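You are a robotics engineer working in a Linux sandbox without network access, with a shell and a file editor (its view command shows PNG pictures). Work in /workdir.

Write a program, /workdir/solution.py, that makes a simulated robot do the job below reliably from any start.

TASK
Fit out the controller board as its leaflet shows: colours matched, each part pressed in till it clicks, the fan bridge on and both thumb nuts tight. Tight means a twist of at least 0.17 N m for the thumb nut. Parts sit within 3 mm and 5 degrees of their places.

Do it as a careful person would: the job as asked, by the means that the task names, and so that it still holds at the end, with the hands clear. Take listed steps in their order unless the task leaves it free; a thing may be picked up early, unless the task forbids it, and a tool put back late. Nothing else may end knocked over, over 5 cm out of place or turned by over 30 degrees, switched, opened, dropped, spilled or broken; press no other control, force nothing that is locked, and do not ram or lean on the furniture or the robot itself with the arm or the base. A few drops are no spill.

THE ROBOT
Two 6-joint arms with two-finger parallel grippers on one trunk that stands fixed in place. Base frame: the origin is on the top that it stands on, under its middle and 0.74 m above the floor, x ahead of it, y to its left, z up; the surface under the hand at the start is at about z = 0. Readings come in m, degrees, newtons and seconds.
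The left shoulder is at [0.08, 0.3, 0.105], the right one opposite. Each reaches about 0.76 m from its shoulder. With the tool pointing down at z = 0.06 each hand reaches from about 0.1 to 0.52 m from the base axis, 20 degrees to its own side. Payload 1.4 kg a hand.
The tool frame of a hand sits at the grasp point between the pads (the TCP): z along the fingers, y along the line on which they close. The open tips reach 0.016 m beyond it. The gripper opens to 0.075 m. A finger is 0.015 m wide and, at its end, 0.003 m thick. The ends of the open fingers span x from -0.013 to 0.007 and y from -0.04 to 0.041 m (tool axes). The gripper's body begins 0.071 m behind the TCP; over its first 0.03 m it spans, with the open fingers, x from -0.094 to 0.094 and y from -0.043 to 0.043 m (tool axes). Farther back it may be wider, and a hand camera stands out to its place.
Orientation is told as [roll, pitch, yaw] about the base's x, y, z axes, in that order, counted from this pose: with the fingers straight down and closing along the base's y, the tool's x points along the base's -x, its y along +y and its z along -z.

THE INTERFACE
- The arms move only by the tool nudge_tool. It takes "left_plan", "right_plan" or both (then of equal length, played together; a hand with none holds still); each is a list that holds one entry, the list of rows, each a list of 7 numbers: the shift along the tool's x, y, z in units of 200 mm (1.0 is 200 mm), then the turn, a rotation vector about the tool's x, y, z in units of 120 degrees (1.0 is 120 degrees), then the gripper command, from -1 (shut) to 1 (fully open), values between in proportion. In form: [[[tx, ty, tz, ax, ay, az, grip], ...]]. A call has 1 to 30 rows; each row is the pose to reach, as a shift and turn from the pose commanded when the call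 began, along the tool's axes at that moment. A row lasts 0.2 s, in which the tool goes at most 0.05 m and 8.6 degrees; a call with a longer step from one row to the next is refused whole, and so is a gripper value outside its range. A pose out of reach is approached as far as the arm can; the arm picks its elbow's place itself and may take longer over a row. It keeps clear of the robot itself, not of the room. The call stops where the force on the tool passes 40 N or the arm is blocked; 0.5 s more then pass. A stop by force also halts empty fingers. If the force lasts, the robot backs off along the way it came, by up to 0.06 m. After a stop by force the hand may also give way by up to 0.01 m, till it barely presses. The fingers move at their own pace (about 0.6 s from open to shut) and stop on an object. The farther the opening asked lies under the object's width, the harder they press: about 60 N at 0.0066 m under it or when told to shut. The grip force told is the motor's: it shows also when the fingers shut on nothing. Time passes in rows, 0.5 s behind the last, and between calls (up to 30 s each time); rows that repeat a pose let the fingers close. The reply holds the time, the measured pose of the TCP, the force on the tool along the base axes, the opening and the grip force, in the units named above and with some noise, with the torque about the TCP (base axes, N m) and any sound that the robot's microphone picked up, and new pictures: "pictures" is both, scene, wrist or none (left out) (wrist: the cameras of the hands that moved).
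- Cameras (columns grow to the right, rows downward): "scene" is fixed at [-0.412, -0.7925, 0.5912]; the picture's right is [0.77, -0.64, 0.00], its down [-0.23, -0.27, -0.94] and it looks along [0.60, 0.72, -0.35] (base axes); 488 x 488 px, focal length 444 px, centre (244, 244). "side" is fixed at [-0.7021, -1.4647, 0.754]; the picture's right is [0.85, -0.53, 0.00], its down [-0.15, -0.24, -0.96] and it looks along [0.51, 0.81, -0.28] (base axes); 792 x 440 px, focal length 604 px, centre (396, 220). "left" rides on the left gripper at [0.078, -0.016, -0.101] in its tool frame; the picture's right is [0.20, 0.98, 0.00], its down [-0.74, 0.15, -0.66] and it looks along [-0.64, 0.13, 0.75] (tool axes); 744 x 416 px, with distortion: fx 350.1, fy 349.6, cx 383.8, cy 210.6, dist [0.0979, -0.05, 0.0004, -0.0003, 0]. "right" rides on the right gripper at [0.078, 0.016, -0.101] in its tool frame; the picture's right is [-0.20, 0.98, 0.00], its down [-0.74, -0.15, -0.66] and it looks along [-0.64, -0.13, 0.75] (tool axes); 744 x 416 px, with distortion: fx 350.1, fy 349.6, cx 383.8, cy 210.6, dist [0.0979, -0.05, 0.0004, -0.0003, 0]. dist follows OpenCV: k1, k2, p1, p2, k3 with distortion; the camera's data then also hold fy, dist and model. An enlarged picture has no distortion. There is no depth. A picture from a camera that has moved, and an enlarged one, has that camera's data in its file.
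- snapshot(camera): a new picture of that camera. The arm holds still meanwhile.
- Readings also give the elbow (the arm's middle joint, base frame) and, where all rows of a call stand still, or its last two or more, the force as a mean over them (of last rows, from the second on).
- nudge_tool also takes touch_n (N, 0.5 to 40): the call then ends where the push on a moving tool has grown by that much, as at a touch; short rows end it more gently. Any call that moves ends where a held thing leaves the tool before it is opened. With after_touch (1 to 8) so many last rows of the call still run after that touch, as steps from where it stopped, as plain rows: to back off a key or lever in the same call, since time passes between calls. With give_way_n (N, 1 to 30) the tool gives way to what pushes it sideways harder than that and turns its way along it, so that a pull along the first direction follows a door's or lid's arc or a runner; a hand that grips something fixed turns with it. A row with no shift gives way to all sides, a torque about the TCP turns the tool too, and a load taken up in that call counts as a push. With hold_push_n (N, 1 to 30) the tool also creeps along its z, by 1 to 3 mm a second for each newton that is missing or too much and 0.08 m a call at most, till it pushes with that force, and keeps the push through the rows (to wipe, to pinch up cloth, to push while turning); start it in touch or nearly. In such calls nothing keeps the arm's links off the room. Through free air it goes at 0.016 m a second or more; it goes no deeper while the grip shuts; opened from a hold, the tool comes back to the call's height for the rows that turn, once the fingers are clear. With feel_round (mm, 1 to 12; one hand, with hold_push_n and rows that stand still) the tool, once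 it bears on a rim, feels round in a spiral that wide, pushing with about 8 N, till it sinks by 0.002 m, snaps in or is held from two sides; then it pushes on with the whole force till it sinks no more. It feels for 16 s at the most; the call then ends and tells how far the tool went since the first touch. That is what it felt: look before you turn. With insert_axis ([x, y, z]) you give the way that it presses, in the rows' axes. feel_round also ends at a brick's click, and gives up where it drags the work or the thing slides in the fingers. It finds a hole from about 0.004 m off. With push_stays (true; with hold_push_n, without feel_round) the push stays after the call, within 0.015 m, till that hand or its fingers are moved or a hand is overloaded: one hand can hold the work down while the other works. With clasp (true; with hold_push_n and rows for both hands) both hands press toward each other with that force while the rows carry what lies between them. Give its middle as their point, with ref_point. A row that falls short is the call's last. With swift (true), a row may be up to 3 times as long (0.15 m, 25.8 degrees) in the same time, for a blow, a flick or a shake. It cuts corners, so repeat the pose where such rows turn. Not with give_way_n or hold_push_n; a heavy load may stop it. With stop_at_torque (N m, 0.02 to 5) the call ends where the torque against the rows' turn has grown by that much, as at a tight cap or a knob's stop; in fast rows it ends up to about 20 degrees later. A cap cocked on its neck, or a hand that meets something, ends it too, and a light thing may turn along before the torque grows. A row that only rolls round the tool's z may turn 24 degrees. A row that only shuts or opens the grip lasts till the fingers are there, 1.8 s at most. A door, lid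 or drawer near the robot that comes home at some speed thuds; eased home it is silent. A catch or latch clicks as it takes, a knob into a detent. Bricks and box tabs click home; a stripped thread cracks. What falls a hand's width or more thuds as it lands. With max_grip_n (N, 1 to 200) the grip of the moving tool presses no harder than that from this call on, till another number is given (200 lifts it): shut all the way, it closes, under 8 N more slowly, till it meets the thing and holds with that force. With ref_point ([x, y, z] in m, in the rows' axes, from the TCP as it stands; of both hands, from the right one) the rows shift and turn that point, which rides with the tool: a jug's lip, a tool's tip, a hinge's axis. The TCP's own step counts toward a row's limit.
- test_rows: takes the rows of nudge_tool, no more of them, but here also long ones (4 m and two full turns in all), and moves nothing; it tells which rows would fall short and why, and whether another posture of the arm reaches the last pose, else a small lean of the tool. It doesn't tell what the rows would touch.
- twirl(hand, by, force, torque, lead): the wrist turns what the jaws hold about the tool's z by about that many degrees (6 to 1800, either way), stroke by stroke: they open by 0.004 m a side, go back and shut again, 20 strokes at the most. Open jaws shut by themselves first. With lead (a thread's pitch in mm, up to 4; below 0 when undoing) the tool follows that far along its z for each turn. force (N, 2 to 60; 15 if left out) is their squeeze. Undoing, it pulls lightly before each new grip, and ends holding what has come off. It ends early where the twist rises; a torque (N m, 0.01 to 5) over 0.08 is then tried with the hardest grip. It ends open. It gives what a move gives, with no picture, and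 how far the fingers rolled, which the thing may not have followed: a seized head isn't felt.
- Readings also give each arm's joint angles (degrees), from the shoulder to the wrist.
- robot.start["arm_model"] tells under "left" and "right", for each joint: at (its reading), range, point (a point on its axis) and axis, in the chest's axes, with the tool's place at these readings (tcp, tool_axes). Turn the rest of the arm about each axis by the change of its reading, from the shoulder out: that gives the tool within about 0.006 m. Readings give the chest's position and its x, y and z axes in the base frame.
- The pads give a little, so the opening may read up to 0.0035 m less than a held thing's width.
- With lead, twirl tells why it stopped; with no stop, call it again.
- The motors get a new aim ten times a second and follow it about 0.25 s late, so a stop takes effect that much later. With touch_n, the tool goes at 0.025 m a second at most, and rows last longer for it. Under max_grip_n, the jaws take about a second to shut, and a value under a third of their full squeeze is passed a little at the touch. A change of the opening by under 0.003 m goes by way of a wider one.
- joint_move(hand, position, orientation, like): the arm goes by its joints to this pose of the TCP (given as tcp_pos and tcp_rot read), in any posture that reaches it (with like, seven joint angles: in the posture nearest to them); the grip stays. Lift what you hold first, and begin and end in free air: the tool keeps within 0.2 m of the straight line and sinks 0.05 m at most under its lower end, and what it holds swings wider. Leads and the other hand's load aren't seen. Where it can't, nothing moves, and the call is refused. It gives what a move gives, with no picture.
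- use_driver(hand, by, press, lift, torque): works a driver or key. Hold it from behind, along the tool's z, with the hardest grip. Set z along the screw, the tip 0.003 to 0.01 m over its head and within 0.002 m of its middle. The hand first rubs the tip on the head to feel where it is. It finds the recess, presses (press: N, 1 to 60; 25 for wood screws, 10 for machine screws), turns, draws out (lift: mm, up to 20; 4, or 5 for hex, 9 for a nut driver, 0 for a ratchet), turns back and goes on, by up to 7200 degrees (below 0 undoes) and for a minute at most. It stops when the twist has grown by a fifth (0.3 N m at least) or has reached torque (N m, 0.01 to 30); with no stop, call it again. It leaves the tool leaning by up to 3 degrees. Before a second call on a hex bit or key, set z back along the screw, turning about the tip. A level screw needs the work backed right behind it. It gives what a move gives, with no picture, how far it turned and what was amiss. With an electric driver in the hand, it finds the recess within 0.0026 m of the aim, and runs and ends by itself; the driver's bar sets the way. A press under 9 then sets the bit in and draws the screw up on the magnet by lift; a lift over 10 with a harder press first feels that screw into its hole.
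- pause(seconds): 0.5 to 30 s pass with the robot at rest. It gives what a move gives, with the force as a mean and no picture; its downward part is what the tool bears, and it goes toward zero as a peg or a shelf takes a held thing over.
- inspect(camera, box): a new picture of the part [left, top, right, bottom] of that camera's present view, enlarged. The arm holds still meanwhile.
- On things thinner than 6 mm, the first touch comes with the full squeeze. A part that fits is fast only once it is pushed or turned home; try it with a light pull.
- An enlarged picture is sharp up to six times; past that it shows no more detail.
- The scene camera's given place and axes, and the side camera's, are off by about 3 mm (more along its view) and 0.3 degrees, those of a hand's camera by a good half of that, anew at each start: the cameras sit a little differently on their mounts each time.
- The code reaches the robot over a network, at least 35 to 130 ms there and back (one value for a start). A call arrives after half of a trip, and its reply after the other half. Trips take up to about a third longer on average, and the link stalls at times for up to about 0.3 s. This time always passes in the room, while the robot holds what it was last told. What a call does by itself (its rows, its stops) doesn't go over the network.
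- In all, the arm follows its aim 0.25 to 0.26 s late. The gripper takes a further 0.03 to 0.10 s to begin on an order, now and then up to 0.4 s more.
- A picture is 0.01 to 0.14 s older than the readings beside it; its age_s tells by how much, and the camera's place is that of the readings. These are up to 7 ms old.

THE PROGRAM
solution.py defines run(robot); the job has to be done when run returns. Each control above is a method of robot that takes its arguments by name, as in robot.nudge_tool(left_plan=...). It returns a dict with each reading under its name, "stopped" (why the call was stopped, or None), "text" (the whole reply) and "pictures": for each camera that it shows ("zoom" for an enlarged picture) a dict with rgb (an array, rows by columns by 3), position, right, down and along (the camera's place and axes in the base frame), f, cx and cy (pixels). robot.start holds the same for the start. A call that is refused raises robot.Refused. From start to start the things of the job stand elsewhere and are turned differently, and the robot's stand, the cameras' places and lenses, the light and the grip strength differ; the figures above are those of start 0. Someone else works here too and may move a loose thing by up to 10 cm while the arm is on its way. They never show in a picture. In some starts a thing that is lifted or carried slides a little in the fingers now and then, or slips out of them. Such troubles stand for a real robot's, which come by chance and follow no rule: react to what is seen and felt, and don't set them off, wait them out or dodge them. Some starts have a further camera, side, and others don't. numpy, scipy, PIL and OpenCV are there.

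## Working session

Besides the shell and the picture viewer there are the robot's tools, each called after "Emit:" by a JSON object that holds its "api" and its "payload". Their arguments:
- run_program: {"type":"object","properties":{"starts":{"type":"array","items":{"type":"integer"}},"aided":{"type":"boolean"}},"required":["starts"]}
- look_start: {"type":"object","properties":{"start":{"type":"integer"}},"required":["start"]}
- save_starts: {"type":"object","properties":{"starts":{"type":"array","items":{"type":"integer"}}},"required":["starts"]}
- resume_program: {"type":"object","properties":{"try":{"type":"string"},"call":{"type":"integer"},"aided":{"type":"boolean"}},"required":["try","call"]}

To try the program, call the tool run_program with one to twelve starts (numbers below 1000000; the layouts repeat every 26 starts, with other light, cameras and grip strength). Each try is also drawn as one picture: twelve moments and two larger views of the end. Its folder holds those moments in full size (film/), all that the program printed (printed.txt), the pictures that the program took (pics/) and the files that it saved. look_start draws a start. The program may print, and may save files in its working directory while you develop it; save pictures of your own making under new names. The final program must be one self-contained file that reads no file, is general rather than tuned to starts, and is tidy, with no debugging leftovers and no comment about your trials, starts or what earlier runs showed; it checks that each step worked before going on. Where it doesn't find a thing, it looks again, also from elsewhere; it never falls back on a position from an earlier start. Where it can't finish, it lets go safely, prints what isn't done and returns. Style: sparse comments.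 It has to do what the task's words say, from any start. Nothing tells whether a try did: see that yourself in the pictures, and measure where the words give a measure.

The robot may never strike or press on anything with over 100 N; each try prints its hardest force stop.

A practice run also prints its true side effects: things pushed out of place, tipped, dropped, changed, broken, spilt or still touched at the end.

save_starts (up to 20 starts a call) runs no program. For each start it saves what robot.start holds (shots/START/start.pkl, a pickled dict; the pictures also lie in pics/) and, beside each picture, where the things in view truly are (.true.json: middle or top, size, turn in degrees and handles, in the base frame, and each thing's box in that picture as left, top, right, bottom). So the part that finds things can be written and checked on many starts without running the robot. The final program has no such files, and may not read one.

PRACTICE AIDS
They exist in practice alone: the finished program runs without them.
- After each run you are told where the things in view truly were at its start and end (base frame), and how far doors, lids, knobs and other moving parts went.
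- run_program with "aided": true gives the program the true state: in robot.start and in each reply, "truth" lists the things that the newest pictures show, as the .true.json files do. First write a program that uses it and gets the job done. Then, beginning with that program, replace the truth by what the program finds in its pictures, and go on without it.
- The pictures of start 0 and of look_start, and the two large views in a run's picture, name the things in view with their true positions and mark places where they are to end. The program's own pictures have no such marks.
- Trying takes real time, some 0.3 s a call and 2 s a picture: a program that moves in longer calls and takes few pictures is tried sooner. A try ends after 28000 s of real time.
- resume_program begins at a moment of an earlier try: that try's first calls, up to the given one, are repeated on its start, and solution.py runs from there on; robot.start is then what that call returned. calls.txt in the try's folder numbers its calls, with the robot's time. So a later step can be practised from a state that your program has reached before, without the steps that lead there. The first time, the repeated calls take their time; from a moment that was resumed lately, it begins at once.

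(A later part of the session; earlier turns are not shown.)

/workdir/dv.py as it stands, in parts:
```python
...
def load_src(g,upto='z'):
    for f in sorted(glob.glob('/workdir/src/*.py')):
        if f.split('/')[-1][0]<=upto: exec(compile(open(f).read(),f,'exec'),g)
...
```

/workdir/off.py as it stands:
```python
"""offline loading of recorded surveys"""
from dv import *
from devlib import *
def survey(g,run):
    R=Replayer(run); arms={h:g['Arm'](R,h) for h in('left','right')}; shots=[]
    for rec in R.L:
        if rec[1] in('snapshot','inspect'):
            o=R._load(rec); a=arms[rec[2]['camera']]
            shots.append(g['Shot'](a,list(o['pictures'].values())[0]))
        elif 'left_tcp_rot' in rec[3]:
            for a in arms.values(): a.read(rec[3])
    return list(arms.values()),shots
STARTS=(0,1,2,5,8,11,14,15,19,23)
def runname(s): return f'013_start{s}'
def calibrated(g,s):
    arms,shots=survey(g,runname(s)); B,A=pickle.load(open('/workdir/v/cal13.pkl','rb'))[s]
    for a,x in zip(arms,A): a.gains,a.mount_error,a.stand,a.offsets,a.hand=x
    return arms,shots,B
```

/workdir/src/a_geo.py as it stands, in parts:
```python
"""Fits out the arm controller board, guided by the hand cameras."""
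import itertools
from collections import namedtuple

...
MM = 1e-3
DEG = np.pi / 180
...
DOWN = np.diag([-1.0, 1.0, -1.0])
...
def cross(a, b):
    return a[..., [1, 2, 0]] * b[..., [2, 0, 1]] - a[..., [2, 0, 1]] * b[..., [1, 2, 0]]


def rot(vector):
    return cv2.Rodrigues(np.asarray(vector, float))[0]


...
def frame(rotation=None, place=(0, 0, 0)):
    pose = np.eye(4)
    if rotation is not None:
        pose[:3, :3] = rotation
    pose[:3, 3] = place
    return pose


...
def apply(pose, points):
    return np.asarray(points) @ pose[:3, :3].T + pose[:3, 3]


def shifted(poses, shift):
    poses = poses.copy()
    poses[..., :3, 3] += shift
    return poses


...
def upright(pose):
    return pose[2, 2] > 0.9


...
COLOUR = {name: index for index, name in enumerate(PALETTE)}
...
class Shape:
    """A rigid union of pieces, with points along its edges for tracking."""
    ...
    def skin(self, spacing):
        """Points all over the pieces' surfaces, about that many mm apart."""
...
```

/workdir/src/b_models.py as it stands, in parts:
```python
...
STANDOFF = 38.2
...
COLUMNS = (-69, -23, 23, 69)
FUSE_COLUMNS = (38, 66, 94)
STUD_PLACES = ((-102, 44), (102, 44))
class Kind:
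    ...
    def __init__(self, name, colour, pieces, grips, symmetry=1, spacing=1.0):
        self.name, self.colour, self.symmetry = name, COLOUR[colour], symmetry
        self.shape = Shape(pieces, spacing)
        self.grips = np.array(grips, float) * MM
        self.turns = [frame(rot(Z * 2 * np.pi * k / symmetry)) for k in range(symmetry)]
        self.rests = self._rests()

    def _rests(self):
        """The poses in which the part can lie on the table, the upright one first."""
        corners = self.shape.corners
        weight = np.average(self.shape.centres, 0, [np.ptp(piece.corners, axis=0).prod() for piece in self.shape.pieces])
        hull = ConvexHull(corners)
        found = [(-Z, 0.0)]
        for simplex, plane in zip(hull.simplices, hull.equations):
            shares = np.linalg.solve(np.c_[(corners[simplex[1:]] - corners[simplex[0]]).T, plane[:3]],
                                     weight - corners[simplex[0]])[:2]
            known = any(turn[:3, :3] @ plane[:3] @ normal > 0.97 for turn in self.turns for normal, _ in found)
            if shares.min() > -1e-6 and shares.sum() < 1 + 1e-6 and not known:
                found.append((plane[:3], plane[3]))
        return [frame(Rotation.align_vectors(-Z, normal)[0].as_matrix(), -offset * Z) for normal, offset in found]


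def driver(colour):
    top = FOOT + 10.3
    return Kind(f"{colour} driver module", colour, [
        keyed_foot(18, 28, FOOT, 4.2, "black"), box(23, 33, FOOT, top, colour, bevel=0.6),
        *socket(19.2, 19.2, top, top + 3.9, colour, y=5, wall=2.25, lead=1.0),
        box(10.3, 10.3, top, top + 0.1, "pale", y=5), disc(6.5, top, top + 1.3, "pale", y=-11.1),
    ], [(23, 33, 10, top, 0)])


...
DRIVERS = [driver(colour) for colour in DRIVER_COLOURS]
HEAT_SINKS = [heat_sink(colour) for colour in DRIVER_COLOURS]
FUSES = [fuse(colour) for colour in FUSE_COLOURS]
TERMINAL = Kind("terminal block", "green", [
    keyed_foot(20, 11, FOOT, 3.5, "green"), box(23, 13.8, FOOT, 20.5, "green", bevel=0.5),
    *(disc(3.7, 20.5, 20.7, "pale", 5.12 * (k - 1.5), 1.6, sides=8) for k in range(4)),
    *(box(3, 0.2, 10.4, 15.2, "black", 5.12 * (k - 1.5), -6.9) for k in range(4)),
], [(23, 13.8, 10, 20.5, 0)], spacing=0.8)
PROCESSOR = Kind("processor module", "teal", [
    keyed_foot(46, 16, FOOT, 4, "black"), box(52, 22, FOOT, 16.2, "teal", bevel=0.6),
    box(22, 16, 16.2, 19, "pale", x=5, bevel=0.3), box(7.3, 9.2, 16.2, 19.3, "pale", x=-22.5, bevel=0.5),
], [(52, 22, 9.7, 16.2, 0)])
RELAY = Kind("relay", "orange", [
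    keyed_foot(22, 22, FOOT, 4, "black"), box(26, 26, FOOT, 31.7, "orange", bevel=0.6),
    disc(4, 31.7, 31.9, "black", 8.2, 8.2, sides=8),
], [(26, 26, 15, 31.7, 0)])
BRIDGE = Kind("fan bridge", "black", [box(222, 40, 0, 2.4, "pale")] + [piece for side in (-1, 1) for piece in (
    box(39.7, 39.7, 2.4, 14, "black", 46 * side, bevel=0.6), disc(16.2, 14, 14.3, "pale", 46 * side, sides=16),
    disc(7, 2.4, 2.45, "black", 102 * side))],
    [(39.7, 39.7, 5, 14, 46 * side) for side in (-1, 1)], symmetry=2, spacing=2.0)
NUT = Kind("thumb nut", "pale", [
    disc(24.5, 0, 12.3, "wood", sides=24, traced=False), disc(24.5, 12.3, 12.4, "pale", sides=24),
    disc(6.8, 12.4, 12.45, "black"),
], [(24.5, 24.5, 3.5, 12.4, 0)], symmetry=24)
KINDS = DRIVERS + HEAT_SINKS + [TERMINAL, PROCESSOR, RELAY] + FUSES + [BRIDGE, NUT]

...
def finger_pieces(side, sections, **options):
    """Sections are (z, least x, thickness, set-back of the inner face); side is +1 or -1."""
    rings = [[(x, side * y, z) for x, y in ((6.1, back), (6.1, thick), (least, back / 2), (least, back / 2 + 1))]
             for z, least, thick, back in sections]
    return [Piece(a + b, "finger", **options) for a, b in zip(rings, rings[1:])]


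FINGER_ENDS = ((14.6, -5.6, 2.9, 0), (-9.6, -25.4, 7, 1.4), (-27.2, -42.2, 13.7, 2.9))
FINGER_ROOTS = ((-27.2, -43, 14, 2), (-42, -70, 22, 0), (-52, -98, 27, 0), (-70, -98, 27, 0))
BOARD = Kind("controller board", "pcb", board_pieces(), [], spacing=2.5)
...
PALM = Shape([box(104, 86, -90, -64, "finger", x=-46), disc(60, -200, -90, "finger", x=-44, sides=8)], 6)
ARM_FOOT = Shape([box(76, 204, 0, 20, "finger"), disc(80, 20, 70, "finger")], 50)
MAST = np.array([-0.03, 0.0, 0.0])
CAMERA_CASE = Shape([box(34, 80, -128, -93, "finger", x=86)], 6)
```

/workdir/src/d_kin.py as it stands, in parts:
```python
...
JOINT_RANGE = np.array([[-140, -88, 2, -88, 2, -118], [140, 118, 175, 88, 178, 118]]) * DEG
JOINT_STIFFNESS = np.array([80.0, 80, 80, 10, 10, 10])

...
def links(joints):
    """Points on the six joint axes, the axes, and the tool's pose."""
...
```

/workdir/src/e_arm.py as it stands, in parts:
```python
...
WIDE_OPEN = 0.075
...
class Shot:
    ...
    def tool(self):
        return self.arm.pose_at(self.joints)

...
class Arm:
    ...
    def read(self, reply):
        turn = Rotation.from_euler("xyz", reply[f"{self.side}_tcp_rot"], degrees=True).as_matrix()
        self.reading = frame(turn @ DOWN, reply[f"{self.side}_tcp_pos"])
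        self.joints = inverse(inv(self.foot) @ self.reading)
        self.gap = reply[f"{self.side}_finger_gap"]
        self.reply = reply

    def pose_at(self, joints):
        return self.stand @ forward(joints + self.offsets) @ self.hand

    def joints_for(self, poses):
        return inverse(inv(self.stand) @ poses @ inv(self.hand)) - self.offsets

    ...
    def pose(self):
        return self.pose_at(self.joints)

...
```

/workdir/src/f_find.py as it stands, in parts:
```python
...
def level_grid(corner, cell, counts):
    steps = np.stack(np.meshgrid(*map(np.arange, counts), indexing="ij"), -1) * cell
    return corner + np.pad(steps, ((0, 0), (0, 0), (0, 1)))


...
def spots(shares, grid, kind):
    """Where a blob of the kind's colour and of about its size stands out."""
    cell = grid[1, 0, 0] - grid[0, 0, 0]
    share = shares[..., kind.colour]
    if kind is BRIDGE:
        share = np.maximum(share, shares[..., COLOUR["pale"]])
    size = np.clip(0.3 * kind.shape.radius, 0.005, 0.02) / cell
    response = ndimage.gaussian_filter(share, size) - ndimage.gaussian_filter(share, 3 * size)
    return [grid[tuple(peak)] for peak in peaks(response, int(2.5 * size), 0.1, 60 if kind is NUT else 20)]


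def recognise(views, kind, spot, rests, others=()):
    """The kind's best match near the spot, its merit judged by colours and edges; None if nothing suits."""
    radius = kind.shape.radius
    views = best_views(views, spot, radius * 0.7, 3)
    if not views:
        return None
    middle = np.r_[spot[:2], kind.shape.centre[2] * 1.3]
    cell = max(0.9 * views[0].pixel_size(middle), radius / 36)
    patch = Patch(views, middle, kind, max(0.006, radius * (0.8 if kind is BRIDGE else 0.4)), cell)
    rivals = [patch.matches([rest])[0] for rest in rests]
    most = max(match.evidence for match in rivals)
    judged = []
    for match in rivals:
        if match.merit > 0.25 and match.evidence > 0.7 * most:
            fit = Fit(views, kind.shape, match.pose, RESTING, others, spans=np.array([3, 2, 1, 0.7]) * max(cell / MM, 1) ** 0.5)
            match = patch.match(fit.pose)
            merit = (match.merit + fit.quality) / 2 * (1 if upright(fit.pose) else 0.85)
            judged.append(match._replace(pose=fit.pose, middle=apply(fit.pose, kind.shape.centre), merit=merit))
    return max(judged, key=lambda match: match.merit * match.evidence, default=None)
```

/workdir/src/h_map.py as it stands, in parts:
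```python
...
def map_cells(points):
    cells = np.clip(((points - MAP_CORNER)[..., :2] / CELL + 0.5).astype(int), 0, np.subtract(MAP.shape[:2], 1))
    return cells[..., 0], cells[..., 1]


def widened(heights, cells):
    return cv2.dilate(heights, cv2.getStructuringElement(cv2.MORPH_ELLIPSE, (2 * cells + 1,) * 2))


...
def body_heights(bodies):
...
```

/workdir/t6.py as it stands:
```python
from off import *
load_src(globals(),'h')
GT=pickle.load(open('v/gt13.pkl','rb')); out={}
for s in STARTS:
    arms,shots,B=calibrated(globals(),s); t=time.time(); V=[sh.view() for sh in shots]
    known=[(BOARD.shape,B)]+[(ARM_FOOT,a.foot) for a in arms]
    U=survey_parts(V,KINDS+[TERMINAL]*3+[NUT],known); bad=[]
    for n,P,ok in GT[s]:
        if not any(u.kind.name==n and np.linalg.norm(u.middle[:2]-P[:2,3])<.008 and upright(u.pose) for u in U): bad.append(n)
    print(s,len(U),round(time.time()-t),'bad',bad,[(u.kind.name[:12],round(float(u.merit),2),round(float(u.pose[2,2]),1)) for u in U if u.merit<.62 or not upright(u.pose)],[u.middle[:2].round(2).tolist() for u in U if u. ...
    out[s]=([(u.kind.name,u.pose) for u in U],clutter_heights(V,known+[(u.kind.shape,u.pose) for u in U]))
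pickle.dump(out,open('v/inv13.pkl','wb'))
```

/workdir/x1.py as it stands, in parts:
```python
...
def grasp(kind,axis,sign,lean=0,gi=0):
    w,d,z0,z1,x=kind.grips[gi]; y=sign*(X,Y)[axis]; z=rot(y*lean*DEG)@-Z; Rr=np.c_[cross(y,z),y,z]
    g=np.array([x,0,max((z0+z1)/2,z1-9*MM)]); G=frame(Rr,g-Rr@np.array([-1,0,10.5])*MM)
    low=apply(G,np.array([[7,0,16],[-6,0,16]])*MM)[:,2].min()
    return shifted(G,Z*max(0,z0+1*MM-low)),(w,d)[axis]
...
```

View /workdir/v/a.png

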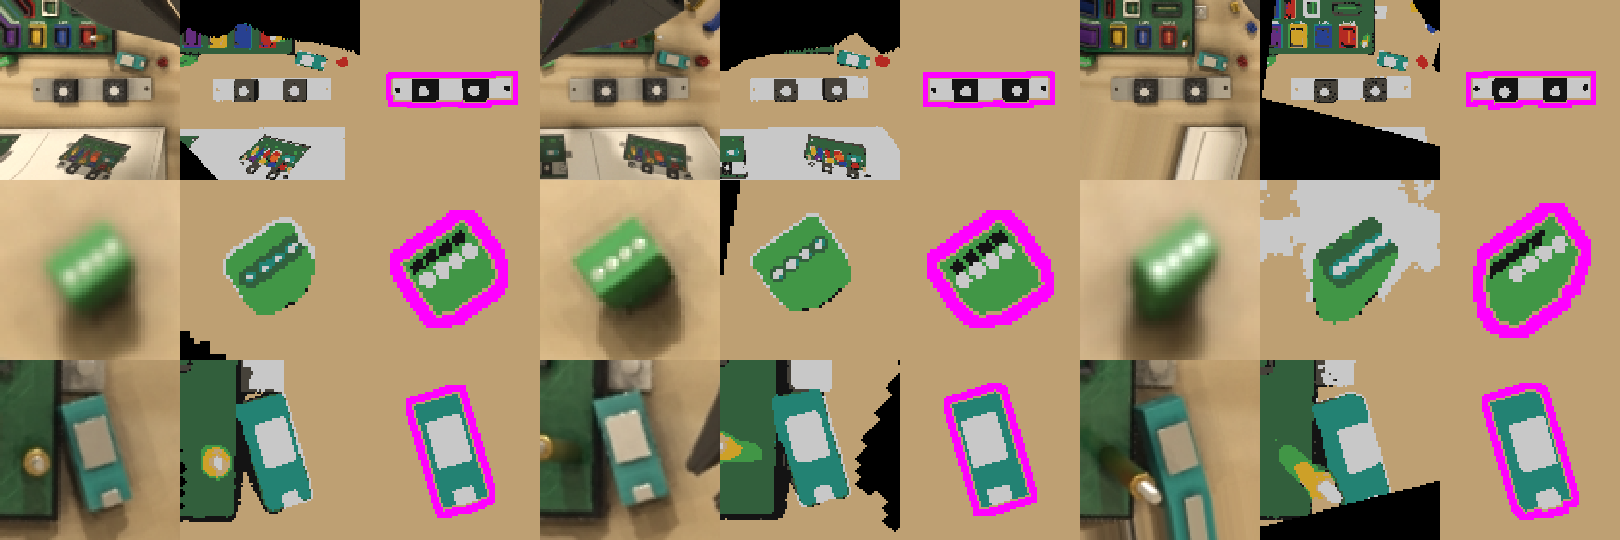

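```bash
cd /workdir && python - <<'EOF'
s=open('/workdir/src/b_models.py').read()
a=s.index("        hull = ConvexHull(corners)\n        found"); b=s.index("def driver(")
s=s[:a]+'''        rests = [np.eye(4)]
        for plane in ConvexHull(corners).equations:
            rest = frame(Rotation.align_vectors(-Z, plane[:3])[0].as_matrix(), -plane[3] * Z)
            placed = apply(rest, corners) / MM
            base = cv2.convexHull(np.float32(placed[placed[:, 2] < 0.3, :2]))
            steady = cv2.pointPolygonTest(base, tuple(apply(rest, weight)[:2] / MM), True) > 1.2
            if steady and all(rest[2, :3] @ (other @ turn)[2, :3] < 0.97 for other in rests for turn in self.turns):
                rests.append(rest)
        return rests


'''+s[b:]
s=s.replace("5.12 * (k - 1.5), -6.9)","5.12 * (k - 1.5), -6.93)")
s=s.replace("KINDS = DRIVERS","BRIDGE.rests = BRIDGE.rests[:1]\nKINDS = DRIVERS")
open('/workdir/src/b_models.py','w').write(s)
s=open('/workdir/src/f_find.py').read()
s=s.replace('''    share = shares[..., kind.colour]
    if kind is BRIDGE:
        share = np.maximum(share, shares[..., COLOUR["pale"]])
    size = np.clip(0.3 * kind.shape.radius, 0.005, 0.02) / cell''','''    share = shares[..., kind.colour]
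    size = np.clip(0.3 * kind.shape.radius, 0.005, 0.012) / cell''').replace("radius * (0.8 if kind is BRIDGE else 0.4)","radius * 0.5")
s=s.replace('"""Where a blob of the kind\'s colour and of about its size stands out."""','"""Where a small blob of the kind\'s colour stands out."""')
open('/workdir/src/f_find.py','w').write(s)
EOF
cat > src/i_plan.py <<'EOF'


# ---------------------------------------------------------------- planning grasps and ways

HOVER = 0.025
SLACK = 0.010
REGRASP = 3.0
PAD = np.array([[x, 0, z] for z in np.arange(15.25, 0, -1.5) for x in np.arange(5.5, -5 - 0.82 * (15 - z), -1.5)]) * MM
TIPS = np.array([[7, 0, 16], [-5, 0, 16], [-18, 0, 0]]) * MM
Grasp = namedtuple("Grasp", "tool width cost lean")
Move = namedtuple("Move", "arm grasp source target final cost")


def hand_points():
    """Points on the gripper: each with the finger that it follows, and whether it lies near the tips."""
    rows = [np.c_[points, np.full(len(points), side), np.full(len(points), fine)]
            for side in FINGERS for fine, points in ((1, Shape(finger_pieces(side, FINGER_ENDS)).skin(3.5)),
                                                     (0, Shape(finger_pieces(side, FINGER_ROOTS)).skin(11)))]
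    rows += [np.pad(shape.skin(15), ((0, 0), (0, 2))) for shape in (PALM, CAMERA_CASE)]
    rows = np.float32(np.vstack(rows))
    rows[:, 2] += (rows[:, 2] > 0.014) * 0.0014
    return rows[:, :3], rows[:, 3], rows[:, 4] > 0


HAND, HAND_SIDES, HAND_FINE = hand_points()


def hand_at(tools, openings):
    spread = np.float32(np.multiply.outer(openings / 2 * np.ones(len(tools)), HAND_SIDES))
    tools = np.float32(tools)
    return HAND @ tools[:, :3, :3].transpose(0, 2, 1) + tools[:, None, :3, 3] + spread[..., None] * tools[:, None, :3, 1]


@functools.cache
def grasps(kind, tipped):
    """The ways to hold a kind, as tool poses in its frame; tipped adds those from its sides."""
    found = []
    leans = range(-180, 180, 10) if tipped else range(-40, 31, 10)
    steps = np.array(list(itertools.product(np.arange(-15, 15.1, 1), np.arange(-15, 15.1, 0.5)))) * MM
    for (width, depth, low, high, x), axis, sign, lean in itertools.product(kind.grips, (0, 1), (1, -1), leans):
        closing, across = sign * np.eye(3)[axis], np.eye(3)[1 - axis]
        along = rot(closing * lean * DEG) @ -Z
        turn = np.c_[cross(closing, along), closing, along]
        middle, half = np.array([x, 0, (low + high) / 2]), np.array([width, depth, high - low]) / 2
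        floors = [(rest[2], 1.5 * MM if index else low) for index, rest in enumerate(kind.rests if tipped else kind.rests[:1])
                  if rest[2, :3] @ along < -0.55 and abs(rest[2, :3] @ closing) < 0.2]
        if not floors:
            continue
        origins = middle - turn @ PAD.mean(0) + steps @ [across, Z]
        pads = origins[:, None] + PAD @ turn.T - middle
        touching = (np.abs(pads) <= half).all(2)
        area = touching.sum(1) * 1.5 ** 2
        aside = np.abs((touching * (pads @ across)).sum(1)) / np.maximum(touching.sum(1), 1)
        room = np.min([((origins[:, None] + TIPS @ turn.T) @ row[:3]).min(1) + row[3] - least for row, least in floors], 0)
        costs = np.abs(area - 130) / 130 + np.maximum(60 - area, 0) / 15 + aside / (4 * MM)
        for lift in (0, 2.5 * MM):
            allowed = np.flatnonzero((room >= lift - 1e-6) & (area > 35))
            if len(allowed):
                best = allowed[costs[allowed].argmin()]
                found.append(Grasp(frame(turn, origins[best]), 2 * half[axis], costs[best] + 40 * lift, lean))
    return found


def body_clearance(arm, joints, points):
    """How far the points stay from the arm's own column and upper arm, the mast and the other arm."""
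    def from_line(start, end):
        along = (end - start)[:, None]
        offsets = points - start[:, None]
        share = np.clip((offsets * along).sum(2) / (along ** 2).sum(2), 0, 1)
        return np.linalg.norm(offsets - share[..., None] * along, axis=2).min(1)

    base, shoulder, elbow = np.moveaxis(apply(arm.stand, links(joints)[0][:, :3]), 1, 0)
    return np.min([from_line(base, shoulder), from_line(shoulder, elbow), from_line(0 * base + MAST, 0 * base + MAST + Z) - 0.015,
                   from_line(base * [1, -1, 1], base * [1, -1, 1] + Z) - 0.06], 0)


class Ground:
    """The heights of everything on the table, widened by several margins."""

    def __init__(self, clutter, bodies):
        known = body_heights(bodies)
        sure, most = np.maximum(known, np.minimum(clutter, 0.015 + clutter / 2)), np.maximum(known, clutter)
        self.sure = np.array([sure, widened(sure, 1), widened(sure, 3)])
        self.most = np.array([widened(most, 3), widened(most, 6)])

    def costs(self, arm, tools, openings, hover=HOVER):
        """What speaks against each tool pose, come to from above; infinite where it is out of reach."""
        shape, tools = tools.shape[:-2], tools.reshape(-1, 4, 4)
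        openings, costs = np.broadcast_to(openings, shape).ravel(), np.full(len(tools), np.inf)
        steep = np.flatnonzero(tools[:, 2, 2] < -0.5)
        joints = arm.joints_for(np.array([tools[steep], shifted(tools[steep], Z * hover)]))
        margins = np.minimum(joints - JOINT_RANGE[0], JOINT_RANGE[1] - joints).min(0)
        margins[:, 2] = np.minimum(margins[:, 2], (joints[..., 2].min(0) - 16 * DEG) / 2)
        margins = margins.min(1)
        usable = np.flatnonzero(margins > 3 * DEG)
        for batch in np.array_split(usable, len(usable) // 500 + 1) if len(usable) else ():
            points = hand_at(tools[steep[batch]], openings[steep[batch]])
            cells, heights, coarse = map_cells(points), points[..., 2], np.int8(~HAND_FINE)
            hit, graze, near = (np.maximum(depth, 0).max(1) / MM for depth in (
                self.sure[(coarse, *cells)] - heights, self.sure[(coarse + 1, *cells)] - heights + 0.5 * MM,
                self.most[(coarse, *cells)] - heights + 5 * MM * coarse))
            crowding = np.maximum(0.07 - body_clearance(arm, joints[0, batch], points[:, ~HAND_FINE][:, ::5]), 0) / 0.01
            costs[steep[batch]] = (
                np.minimum(hit, 2) * 4 + np.minimum(hit, 30) * 0.5 + np.minimum(graze, 6) * 0.5 + np.minimum(near, 25) * 0.05
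                + crowding ** 2 + np.maximum(1 - margins[batch] / (12 * DEG), 0) + 2 * (1 + tools[steep[batch], 2, 2])
                + np.where((heights.min(1) < 0.5 * MM) | (crowding > 4), np.inf, 0))
        return costs.reshape(shape)

    def clearings(self, kind, rests, start, end, count):
        """Free places to set a part down on its way, the handiest first, with the cost of each."""
        spots = level_grid(np.array([0.1, -0.52, 0]), 0.04, (11, 27)).reshape(-1, 3)
        turned = np.array([frame(rot(Z * yaw * DEG)) @ rest for rest in rests for yaw in range(0, 360, 30)])
        turned = shifted(turned, -(turned @ np.r_[kind.shape.centre, 1])[:, :3] * [1, 1, 0])
        poses = np.concatenate([shifted(turned, spot) for spot in spots])
        points = kind.shape.skin(12) @ poses[:, :3, :3].transpose(0, 2, 1) + poses[:, None, :3, 3]
        poses = poses[self.most[(1, *map_cells(points))].max(1) == 0]
        detours = sum(np.linalg.norm(poses[:, :2, 3] - pose[:2, 3], axis=1) for pose in (start, end))
        best = np.argsort(detours)[:count]
        return poses[best], 2 * (detours[best] - detours.min(initial=9))

    def plan(self, arms, kind, pose, goal, banned=(), direct=False):
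        """The first move of the cheapest way to bring a part to its goal, by way of the table if need be."""
        options = grasps(kind, not upright(pose))
        tools, widths, own, leans = (np.array(column) for column in zip(*options))

        def sites(poses):
            return np.vstack([self.costs(arm, poses @ tools[:, None], widths[:, None] + SLACK) for arm in arms])

        sources, goals = pose @ kind.turns, goal @ kind.turns
        picks, puts = sites(sources), sites(goals)
        picks[[(arm, grasp.lean, *grasp.tool[:3, 1].round()) in banned for arm in arms for grasp in options]] = np.inf
        own, leans = np.tile(own, len(arms)), np.tile(leans, len(arms))
        ends = puts.min(1) + np.where((kind is NUT) & (leans != 0), np.inf, (np.minimum(leans, 0) / 30) ** 2)
        targets, final = goals[puts.argmin(1)], np.ones(len(own), bool)
        rest = ends
        if not direct and (picks.min(1) + own + ends).min() > REGRASP + 2:
            places, detours = self.clearings(kind, kind.rests[:1] if upright(pose) else kind.rests, pose, goal, 900)
            if len(places):
                stops = sites(places)
                onward = ends
                for _ in range(3):
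                    via = stops + (stops + (own + onward)[:, None]).min(0) + detours + REGRASP
                    onward = np.minimum(ends, via.min(1))
                final, rest = ends <= onward, onward
                targets = np.where(final[:, None, None], targets, places[via.argmin(1)])
        totals = picks.min(1) + own + rest
        best = totals.argmin()
        return Move(arms[best // len(options)], options[best % len(options)], sources[picks[best].argmin()],
                    targets[best], final[best], totals[best])

    def route(self, arm, start, end, opening, load):
        """Joint angles that lead from start to end, lifted over what is in the way."""
        def along(stations):
            return np.vstack([np.linspace(a, b, int(np.abs(b - a).max() / (5 * DEG)) + 2) for a, b in zip(stations, stations[1:])])

        path = along([start, end])
        room = body_clearance(arm, path, hand_at(arm.pose_at(path), opening)[:, ~HAND_FINE][:, ::5])
        if room.min() < min(0.07, room[0] - 0.003, room[-1] - 0.003):
            path = along([start, *(np.r_[joints[0], UNFOLDED, joints[5]] for joints in (start, end)), end])
        lifts = np.arange(0, 0.125, 0.015)
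        raised = arm.joints_for(np.array([shifted(arm.pose_at(path), Z * lift) for lift in lifts]))
        raised = np.clip(raised, JOINT_RANGE[0] + [1, 1, 20, 1, 1, 1] * np.array(DEG), JOINT_RANGE[1] - DEG)
        raised[0] = path
        tools = arm.pose_at(raised.reshape(-1, 6))
        points = np.hstack([hand_at(tools, opening)[:, ::2], load @ tools[:, :3, :3].transpose(0, 2, 1) + tools[:, None, :3, 3]])
        room = (points[..., 2] - self.most[(1, *map_cells(points))]).min(1).reshape(len(lifts), -1)
        levels = ndimage.maximum_filter1d(np.minimum(room, 0.012).argmax(0), 5)
        rise, sink = raised[1:levels[0] + 1, 0], raised[levels[-1]::-1, -1]
        return [*rise, *rise[-1:], *raised[levels, np.arange(len(path))][1:], *sink]

    def outlooks(self, arm, point, distances):
        """Joint angles from which the camera sees the point clear of the fingers, with their costs."""
        turns = [rot(Z * yaw * DEG) @ DOWN @ rot(Y * lean * DEG) for yaw in range(0, 360, 20) for lean in range(-50, 31, 10)]
        tools = np.array([frame(turn, point - turn @ [0.01, 0, distance]) for turn in turns for distance in distances])
        costs = self.costs(arm, shifted(tools, -0.02 * Z), WIDE_OPEN)
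        order = np.argsort(costs)[:np.count_nonzero(costs < 3)]
        return arm.joints_for(tools[order]), costs[order]
EOF
python - <<'EOF'
s=open('/workdir/src/a_geo.py').read()
s=s.replace("import itertools\n","import functools\nimport itertools\n")
open('/workdir/src/a_geo.py','w').write(s)
s=open('/workdir/src/d_kin.py').read()
s=s.replace("JOINT_STIFFNESS =","UNFOLDED = np.array([-5, 90, 85, 90]) * DEG\nJOINT_STIFFNESS =")
open('/workdir/src/d_kin.py','w').write(s)
s=open('/workdir/src/b_models.py').read()
s=s.replace("self.turns = [frame(rot(Z * 2 * np.pi * k / symmetry)) for k in range(symmetry)]","self.turns = np.array([frame(rot(Z * 2 * np.pi * k / symmetry)) for k in range(symmetry)])")
open('/workdir/src/b_models.py','w').write(s)
EOF
python t6.py
cat > t8.py <<'EOF'
from off import *
t=time.time(); load_src(globals(),'i'); print(time.time()-t,len(HAND),[len(k.rests) for k in KINDS])
INV=pickle.load(open('v/inv13.pkl','rb')); K={k.name:k for k in KINDS}
at=lambda u,v,z=0:frame(place=np.array([u,v,z])*MM)
for s in STARTS:
    arms,shots,B=calibrated(globals(),s); U,clutter=INV[s]; U=[[K[n],P] for n,P in U]; t=time.time()
    seats=[(k,at(u,44)) for k,u in zip(DRIVERS,COLUMNS)]+[(k,at(u,49,17.9)) for k,u in zip(HEAT_SINKS,COLUMNS)]+[(TERMINAL,at(u,-52)) for u in COLUMNS]+[(PROCESSOR,at(-66,-8)),(RELAY,at(-4,-8))]+[(k,at(u,-8)) for k,u in zip(FUSES,FUSE_COLUMNS)]+[(BRIDGE,at(0,44,STANDOFF))]+[(NUT,at(*p,STANDOFF+2.4)) for p in STUD_PLACES]
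    done=[]; txt=''
    for k,S in seats:
        c=[u for u in U if u[0] is k and not any(u is d for d in done)]
        if not c: continue
        u=min(c,key=lambda u:np.linalg.norm(u[1][:3,3]-(B@S)[:3,3])); G=Ground(clutter,[(BOARD.shape,B)]+[(ARM_FOOT,a.foot) for a in arms]+[(v[0].shape,v[1]) for v in U if v is not u])
        for i in range(4):
            m=G.plan(arms,k,u[1],B@S); txt+=f"{m.arm.side[0]}{m.grasp.lean}"+(f":{m.cost:.1f}" if i==0 else '')+(' ' if m.final else '>'); u[1]=m.target
            if m.final: break
        done.append(u); u[1]=B@S
    print(s,round(time.time()-t),txt)
EOF
python t8.py
```

```text
0 20 38 bad ['red fuse'] [('red fuse', 0.68, 0.0), ('blue heat si', 0.58, 1.0)] [[0.42, -0.43], [0.32, -0.43]]
1 20 28 bad [] [] [[0.43, -0.29], [0.31, -0.27]]
2 20 27 bad [] [('terminal blo', 0.6, 1.0), ('terminal blo', 0.53, 1.0)] [[0.47, -0.25], [0.48, -0.33]]
5 20 27 bad ['terminal block'] [('terminal blo', 0.69, -1.0)] [[0.22, -0.06], [0.16, -0.15]]
8 20 22 bad [] [] [[0.45, 0.03], [0.23, 0.15]]
11 20 35 bad [] [] [[0.43, -0.17], [0.53, -0.21]]
14 19 30 bad ['terminal block', 'terminal block'] [('terminal blo', 0.65, -1.0), ('red fuse', 0.54, 1.0)] [[0.44, 0.07], [0.5, 0.34]]
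15 20 30 bad ['terminal block'] [('terminal blo', 0.71, -1.0)] [[0.45, -0.11], [0.15, 0.05]]
19 20 24 bad [] [] [[0.5, -0.26], [0.14, -0.1]]
23 20 44 bad [] [] [[0.49, -0.17], [0.35, -0.15]]
1.2454469203948975 1221 [8, 8, 8, 8, 4, 4, 4, 4, 6, 8, 6, 4, 4, 4, 1, 3]
0 28 l-10:0.5 r0:0.8 l-10:3.9>r0 r0:0.3 r0:0.2 r0:0.3 r-30:1.8 r0:0.1 r10:0.1 r0:0.1 r0:0.1 r0:0.1 l-10:0.9 r10:0.4 l-180:inf r0:0.1 r0:0.1 r0:0.1 r0:0.2 r0:0.1 
1 20 r0:0.3 r0:0.3 r10:1.1 r0:0.3 l-10:0.3 l-10:0.7 l-20:1.4 l20:1.0 r0:0.5 r20:12.9 r0:0.1 r0:11.9 r-20:2.4 r0:0.2 r-30:2.5 r0:0.1 r0:0.1 r0:0.1 r0:0.1 r0:0.1 
2 3 r0:0.3 r0:0.3 r0:0.3 r-30:2.6 l-10:0.3 r0:0.6 r-10:0.3 r0:0.1 r0:0.1 r10:0.1 r10:0.2 r10:0.1 l0:0.6 l-10:0.3 r0:0.1 r0:0.1 r0:0.1 r0:0.1 r0:0.1 r0:0.1 
5 21 l10:0.4 l0:0.3 l10:1.1 r-10:0.9 l0:0.1 l0:0.1 l0:0.1 l0:9.9 l0:0.1 r10:0.2 r-10:0.3 l-180:inf r20:0.9 l0:0.1 l0:0.1 r0:0.1 r0:0.1 l0:0.1 l0:0.1 r0:0.2 
8 10 l0:0.3 l10:0.4 l0:0.3 l20:18.8 l10:4.1 l0:0.1 l0:0.1 l0:0.1 l20:2.0 l0:0.1 l10:0.1 l0:0.8 l0:0.5 l10:0.2 l0:0.5 l0:0.1 l0:0.1 l0:0.1 l0:0.1 l0:0.1 
11 10 l0:0.7 l0:0.3 l0:0.3 r-10:0.5 l0:0.1 l0:0.1 l0:0.5 l-10:0.3 l0:0.2 l-10:0.3 r-10:0.3 r0:1.9 l0:0.5 r-20:0.8 r-10:0.2 r-10:0.2 r-10:0.3 l0:0.3 r0:3.3>l0 r0:0.8 
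14 21 l0:0.3 l0:0.3 l-10:0.5 l0:11.5 l-40:inf l0:0.1 l0:0.1 l0:0.1 l10:0.2 l0:0.1 l-180:inf l0:0.5 l10:0.2 l0:0.1 l0:0.1 l0:0.1 l0:0.1 l0:0.4 l0:0.1 
15 11 l0:0.3 l0:0.3 l0:0.4 l0:0.3 l0:0.1 l0:0.1 l0:0.2 l-10:0.3 l10:0.2 l0:0.1 l-180:inf l0:1.4 l0:0.6 l0:0.1 l0:0.1 r0:0.1 r-30:1.8 l0:0.1 l0:0.1 r0:0.2 
19 17 l0:3.8>l-10 r0:0.3 l-20:1.4 r-10:0.5 l-10:0.3 l-20:1.0 r0:0.1 r0:0.1 r0:0.1 r10:0.1 r0:0.1 l-40:inf>r0 l-10:0.8 l-10:0.3 r0:0.1 r0:0.1 r0:0.1 r0:0.1 l0:0.1 r0:0.8 
23 9 l-20:2.5 l0:0.9 l-10:1.8 l-20:1.3 l0:0.1 l-10:0.3 r0:0.2 l-20:1.0 l0:0.2 r0:0.1 r0:0.1 r0:0.1 l10:1.1 r-10:0.3 r0:0.1 r0:0.1 r0:0.1 r0:0.2 r0:3.4>l0 r0:0.1 
```

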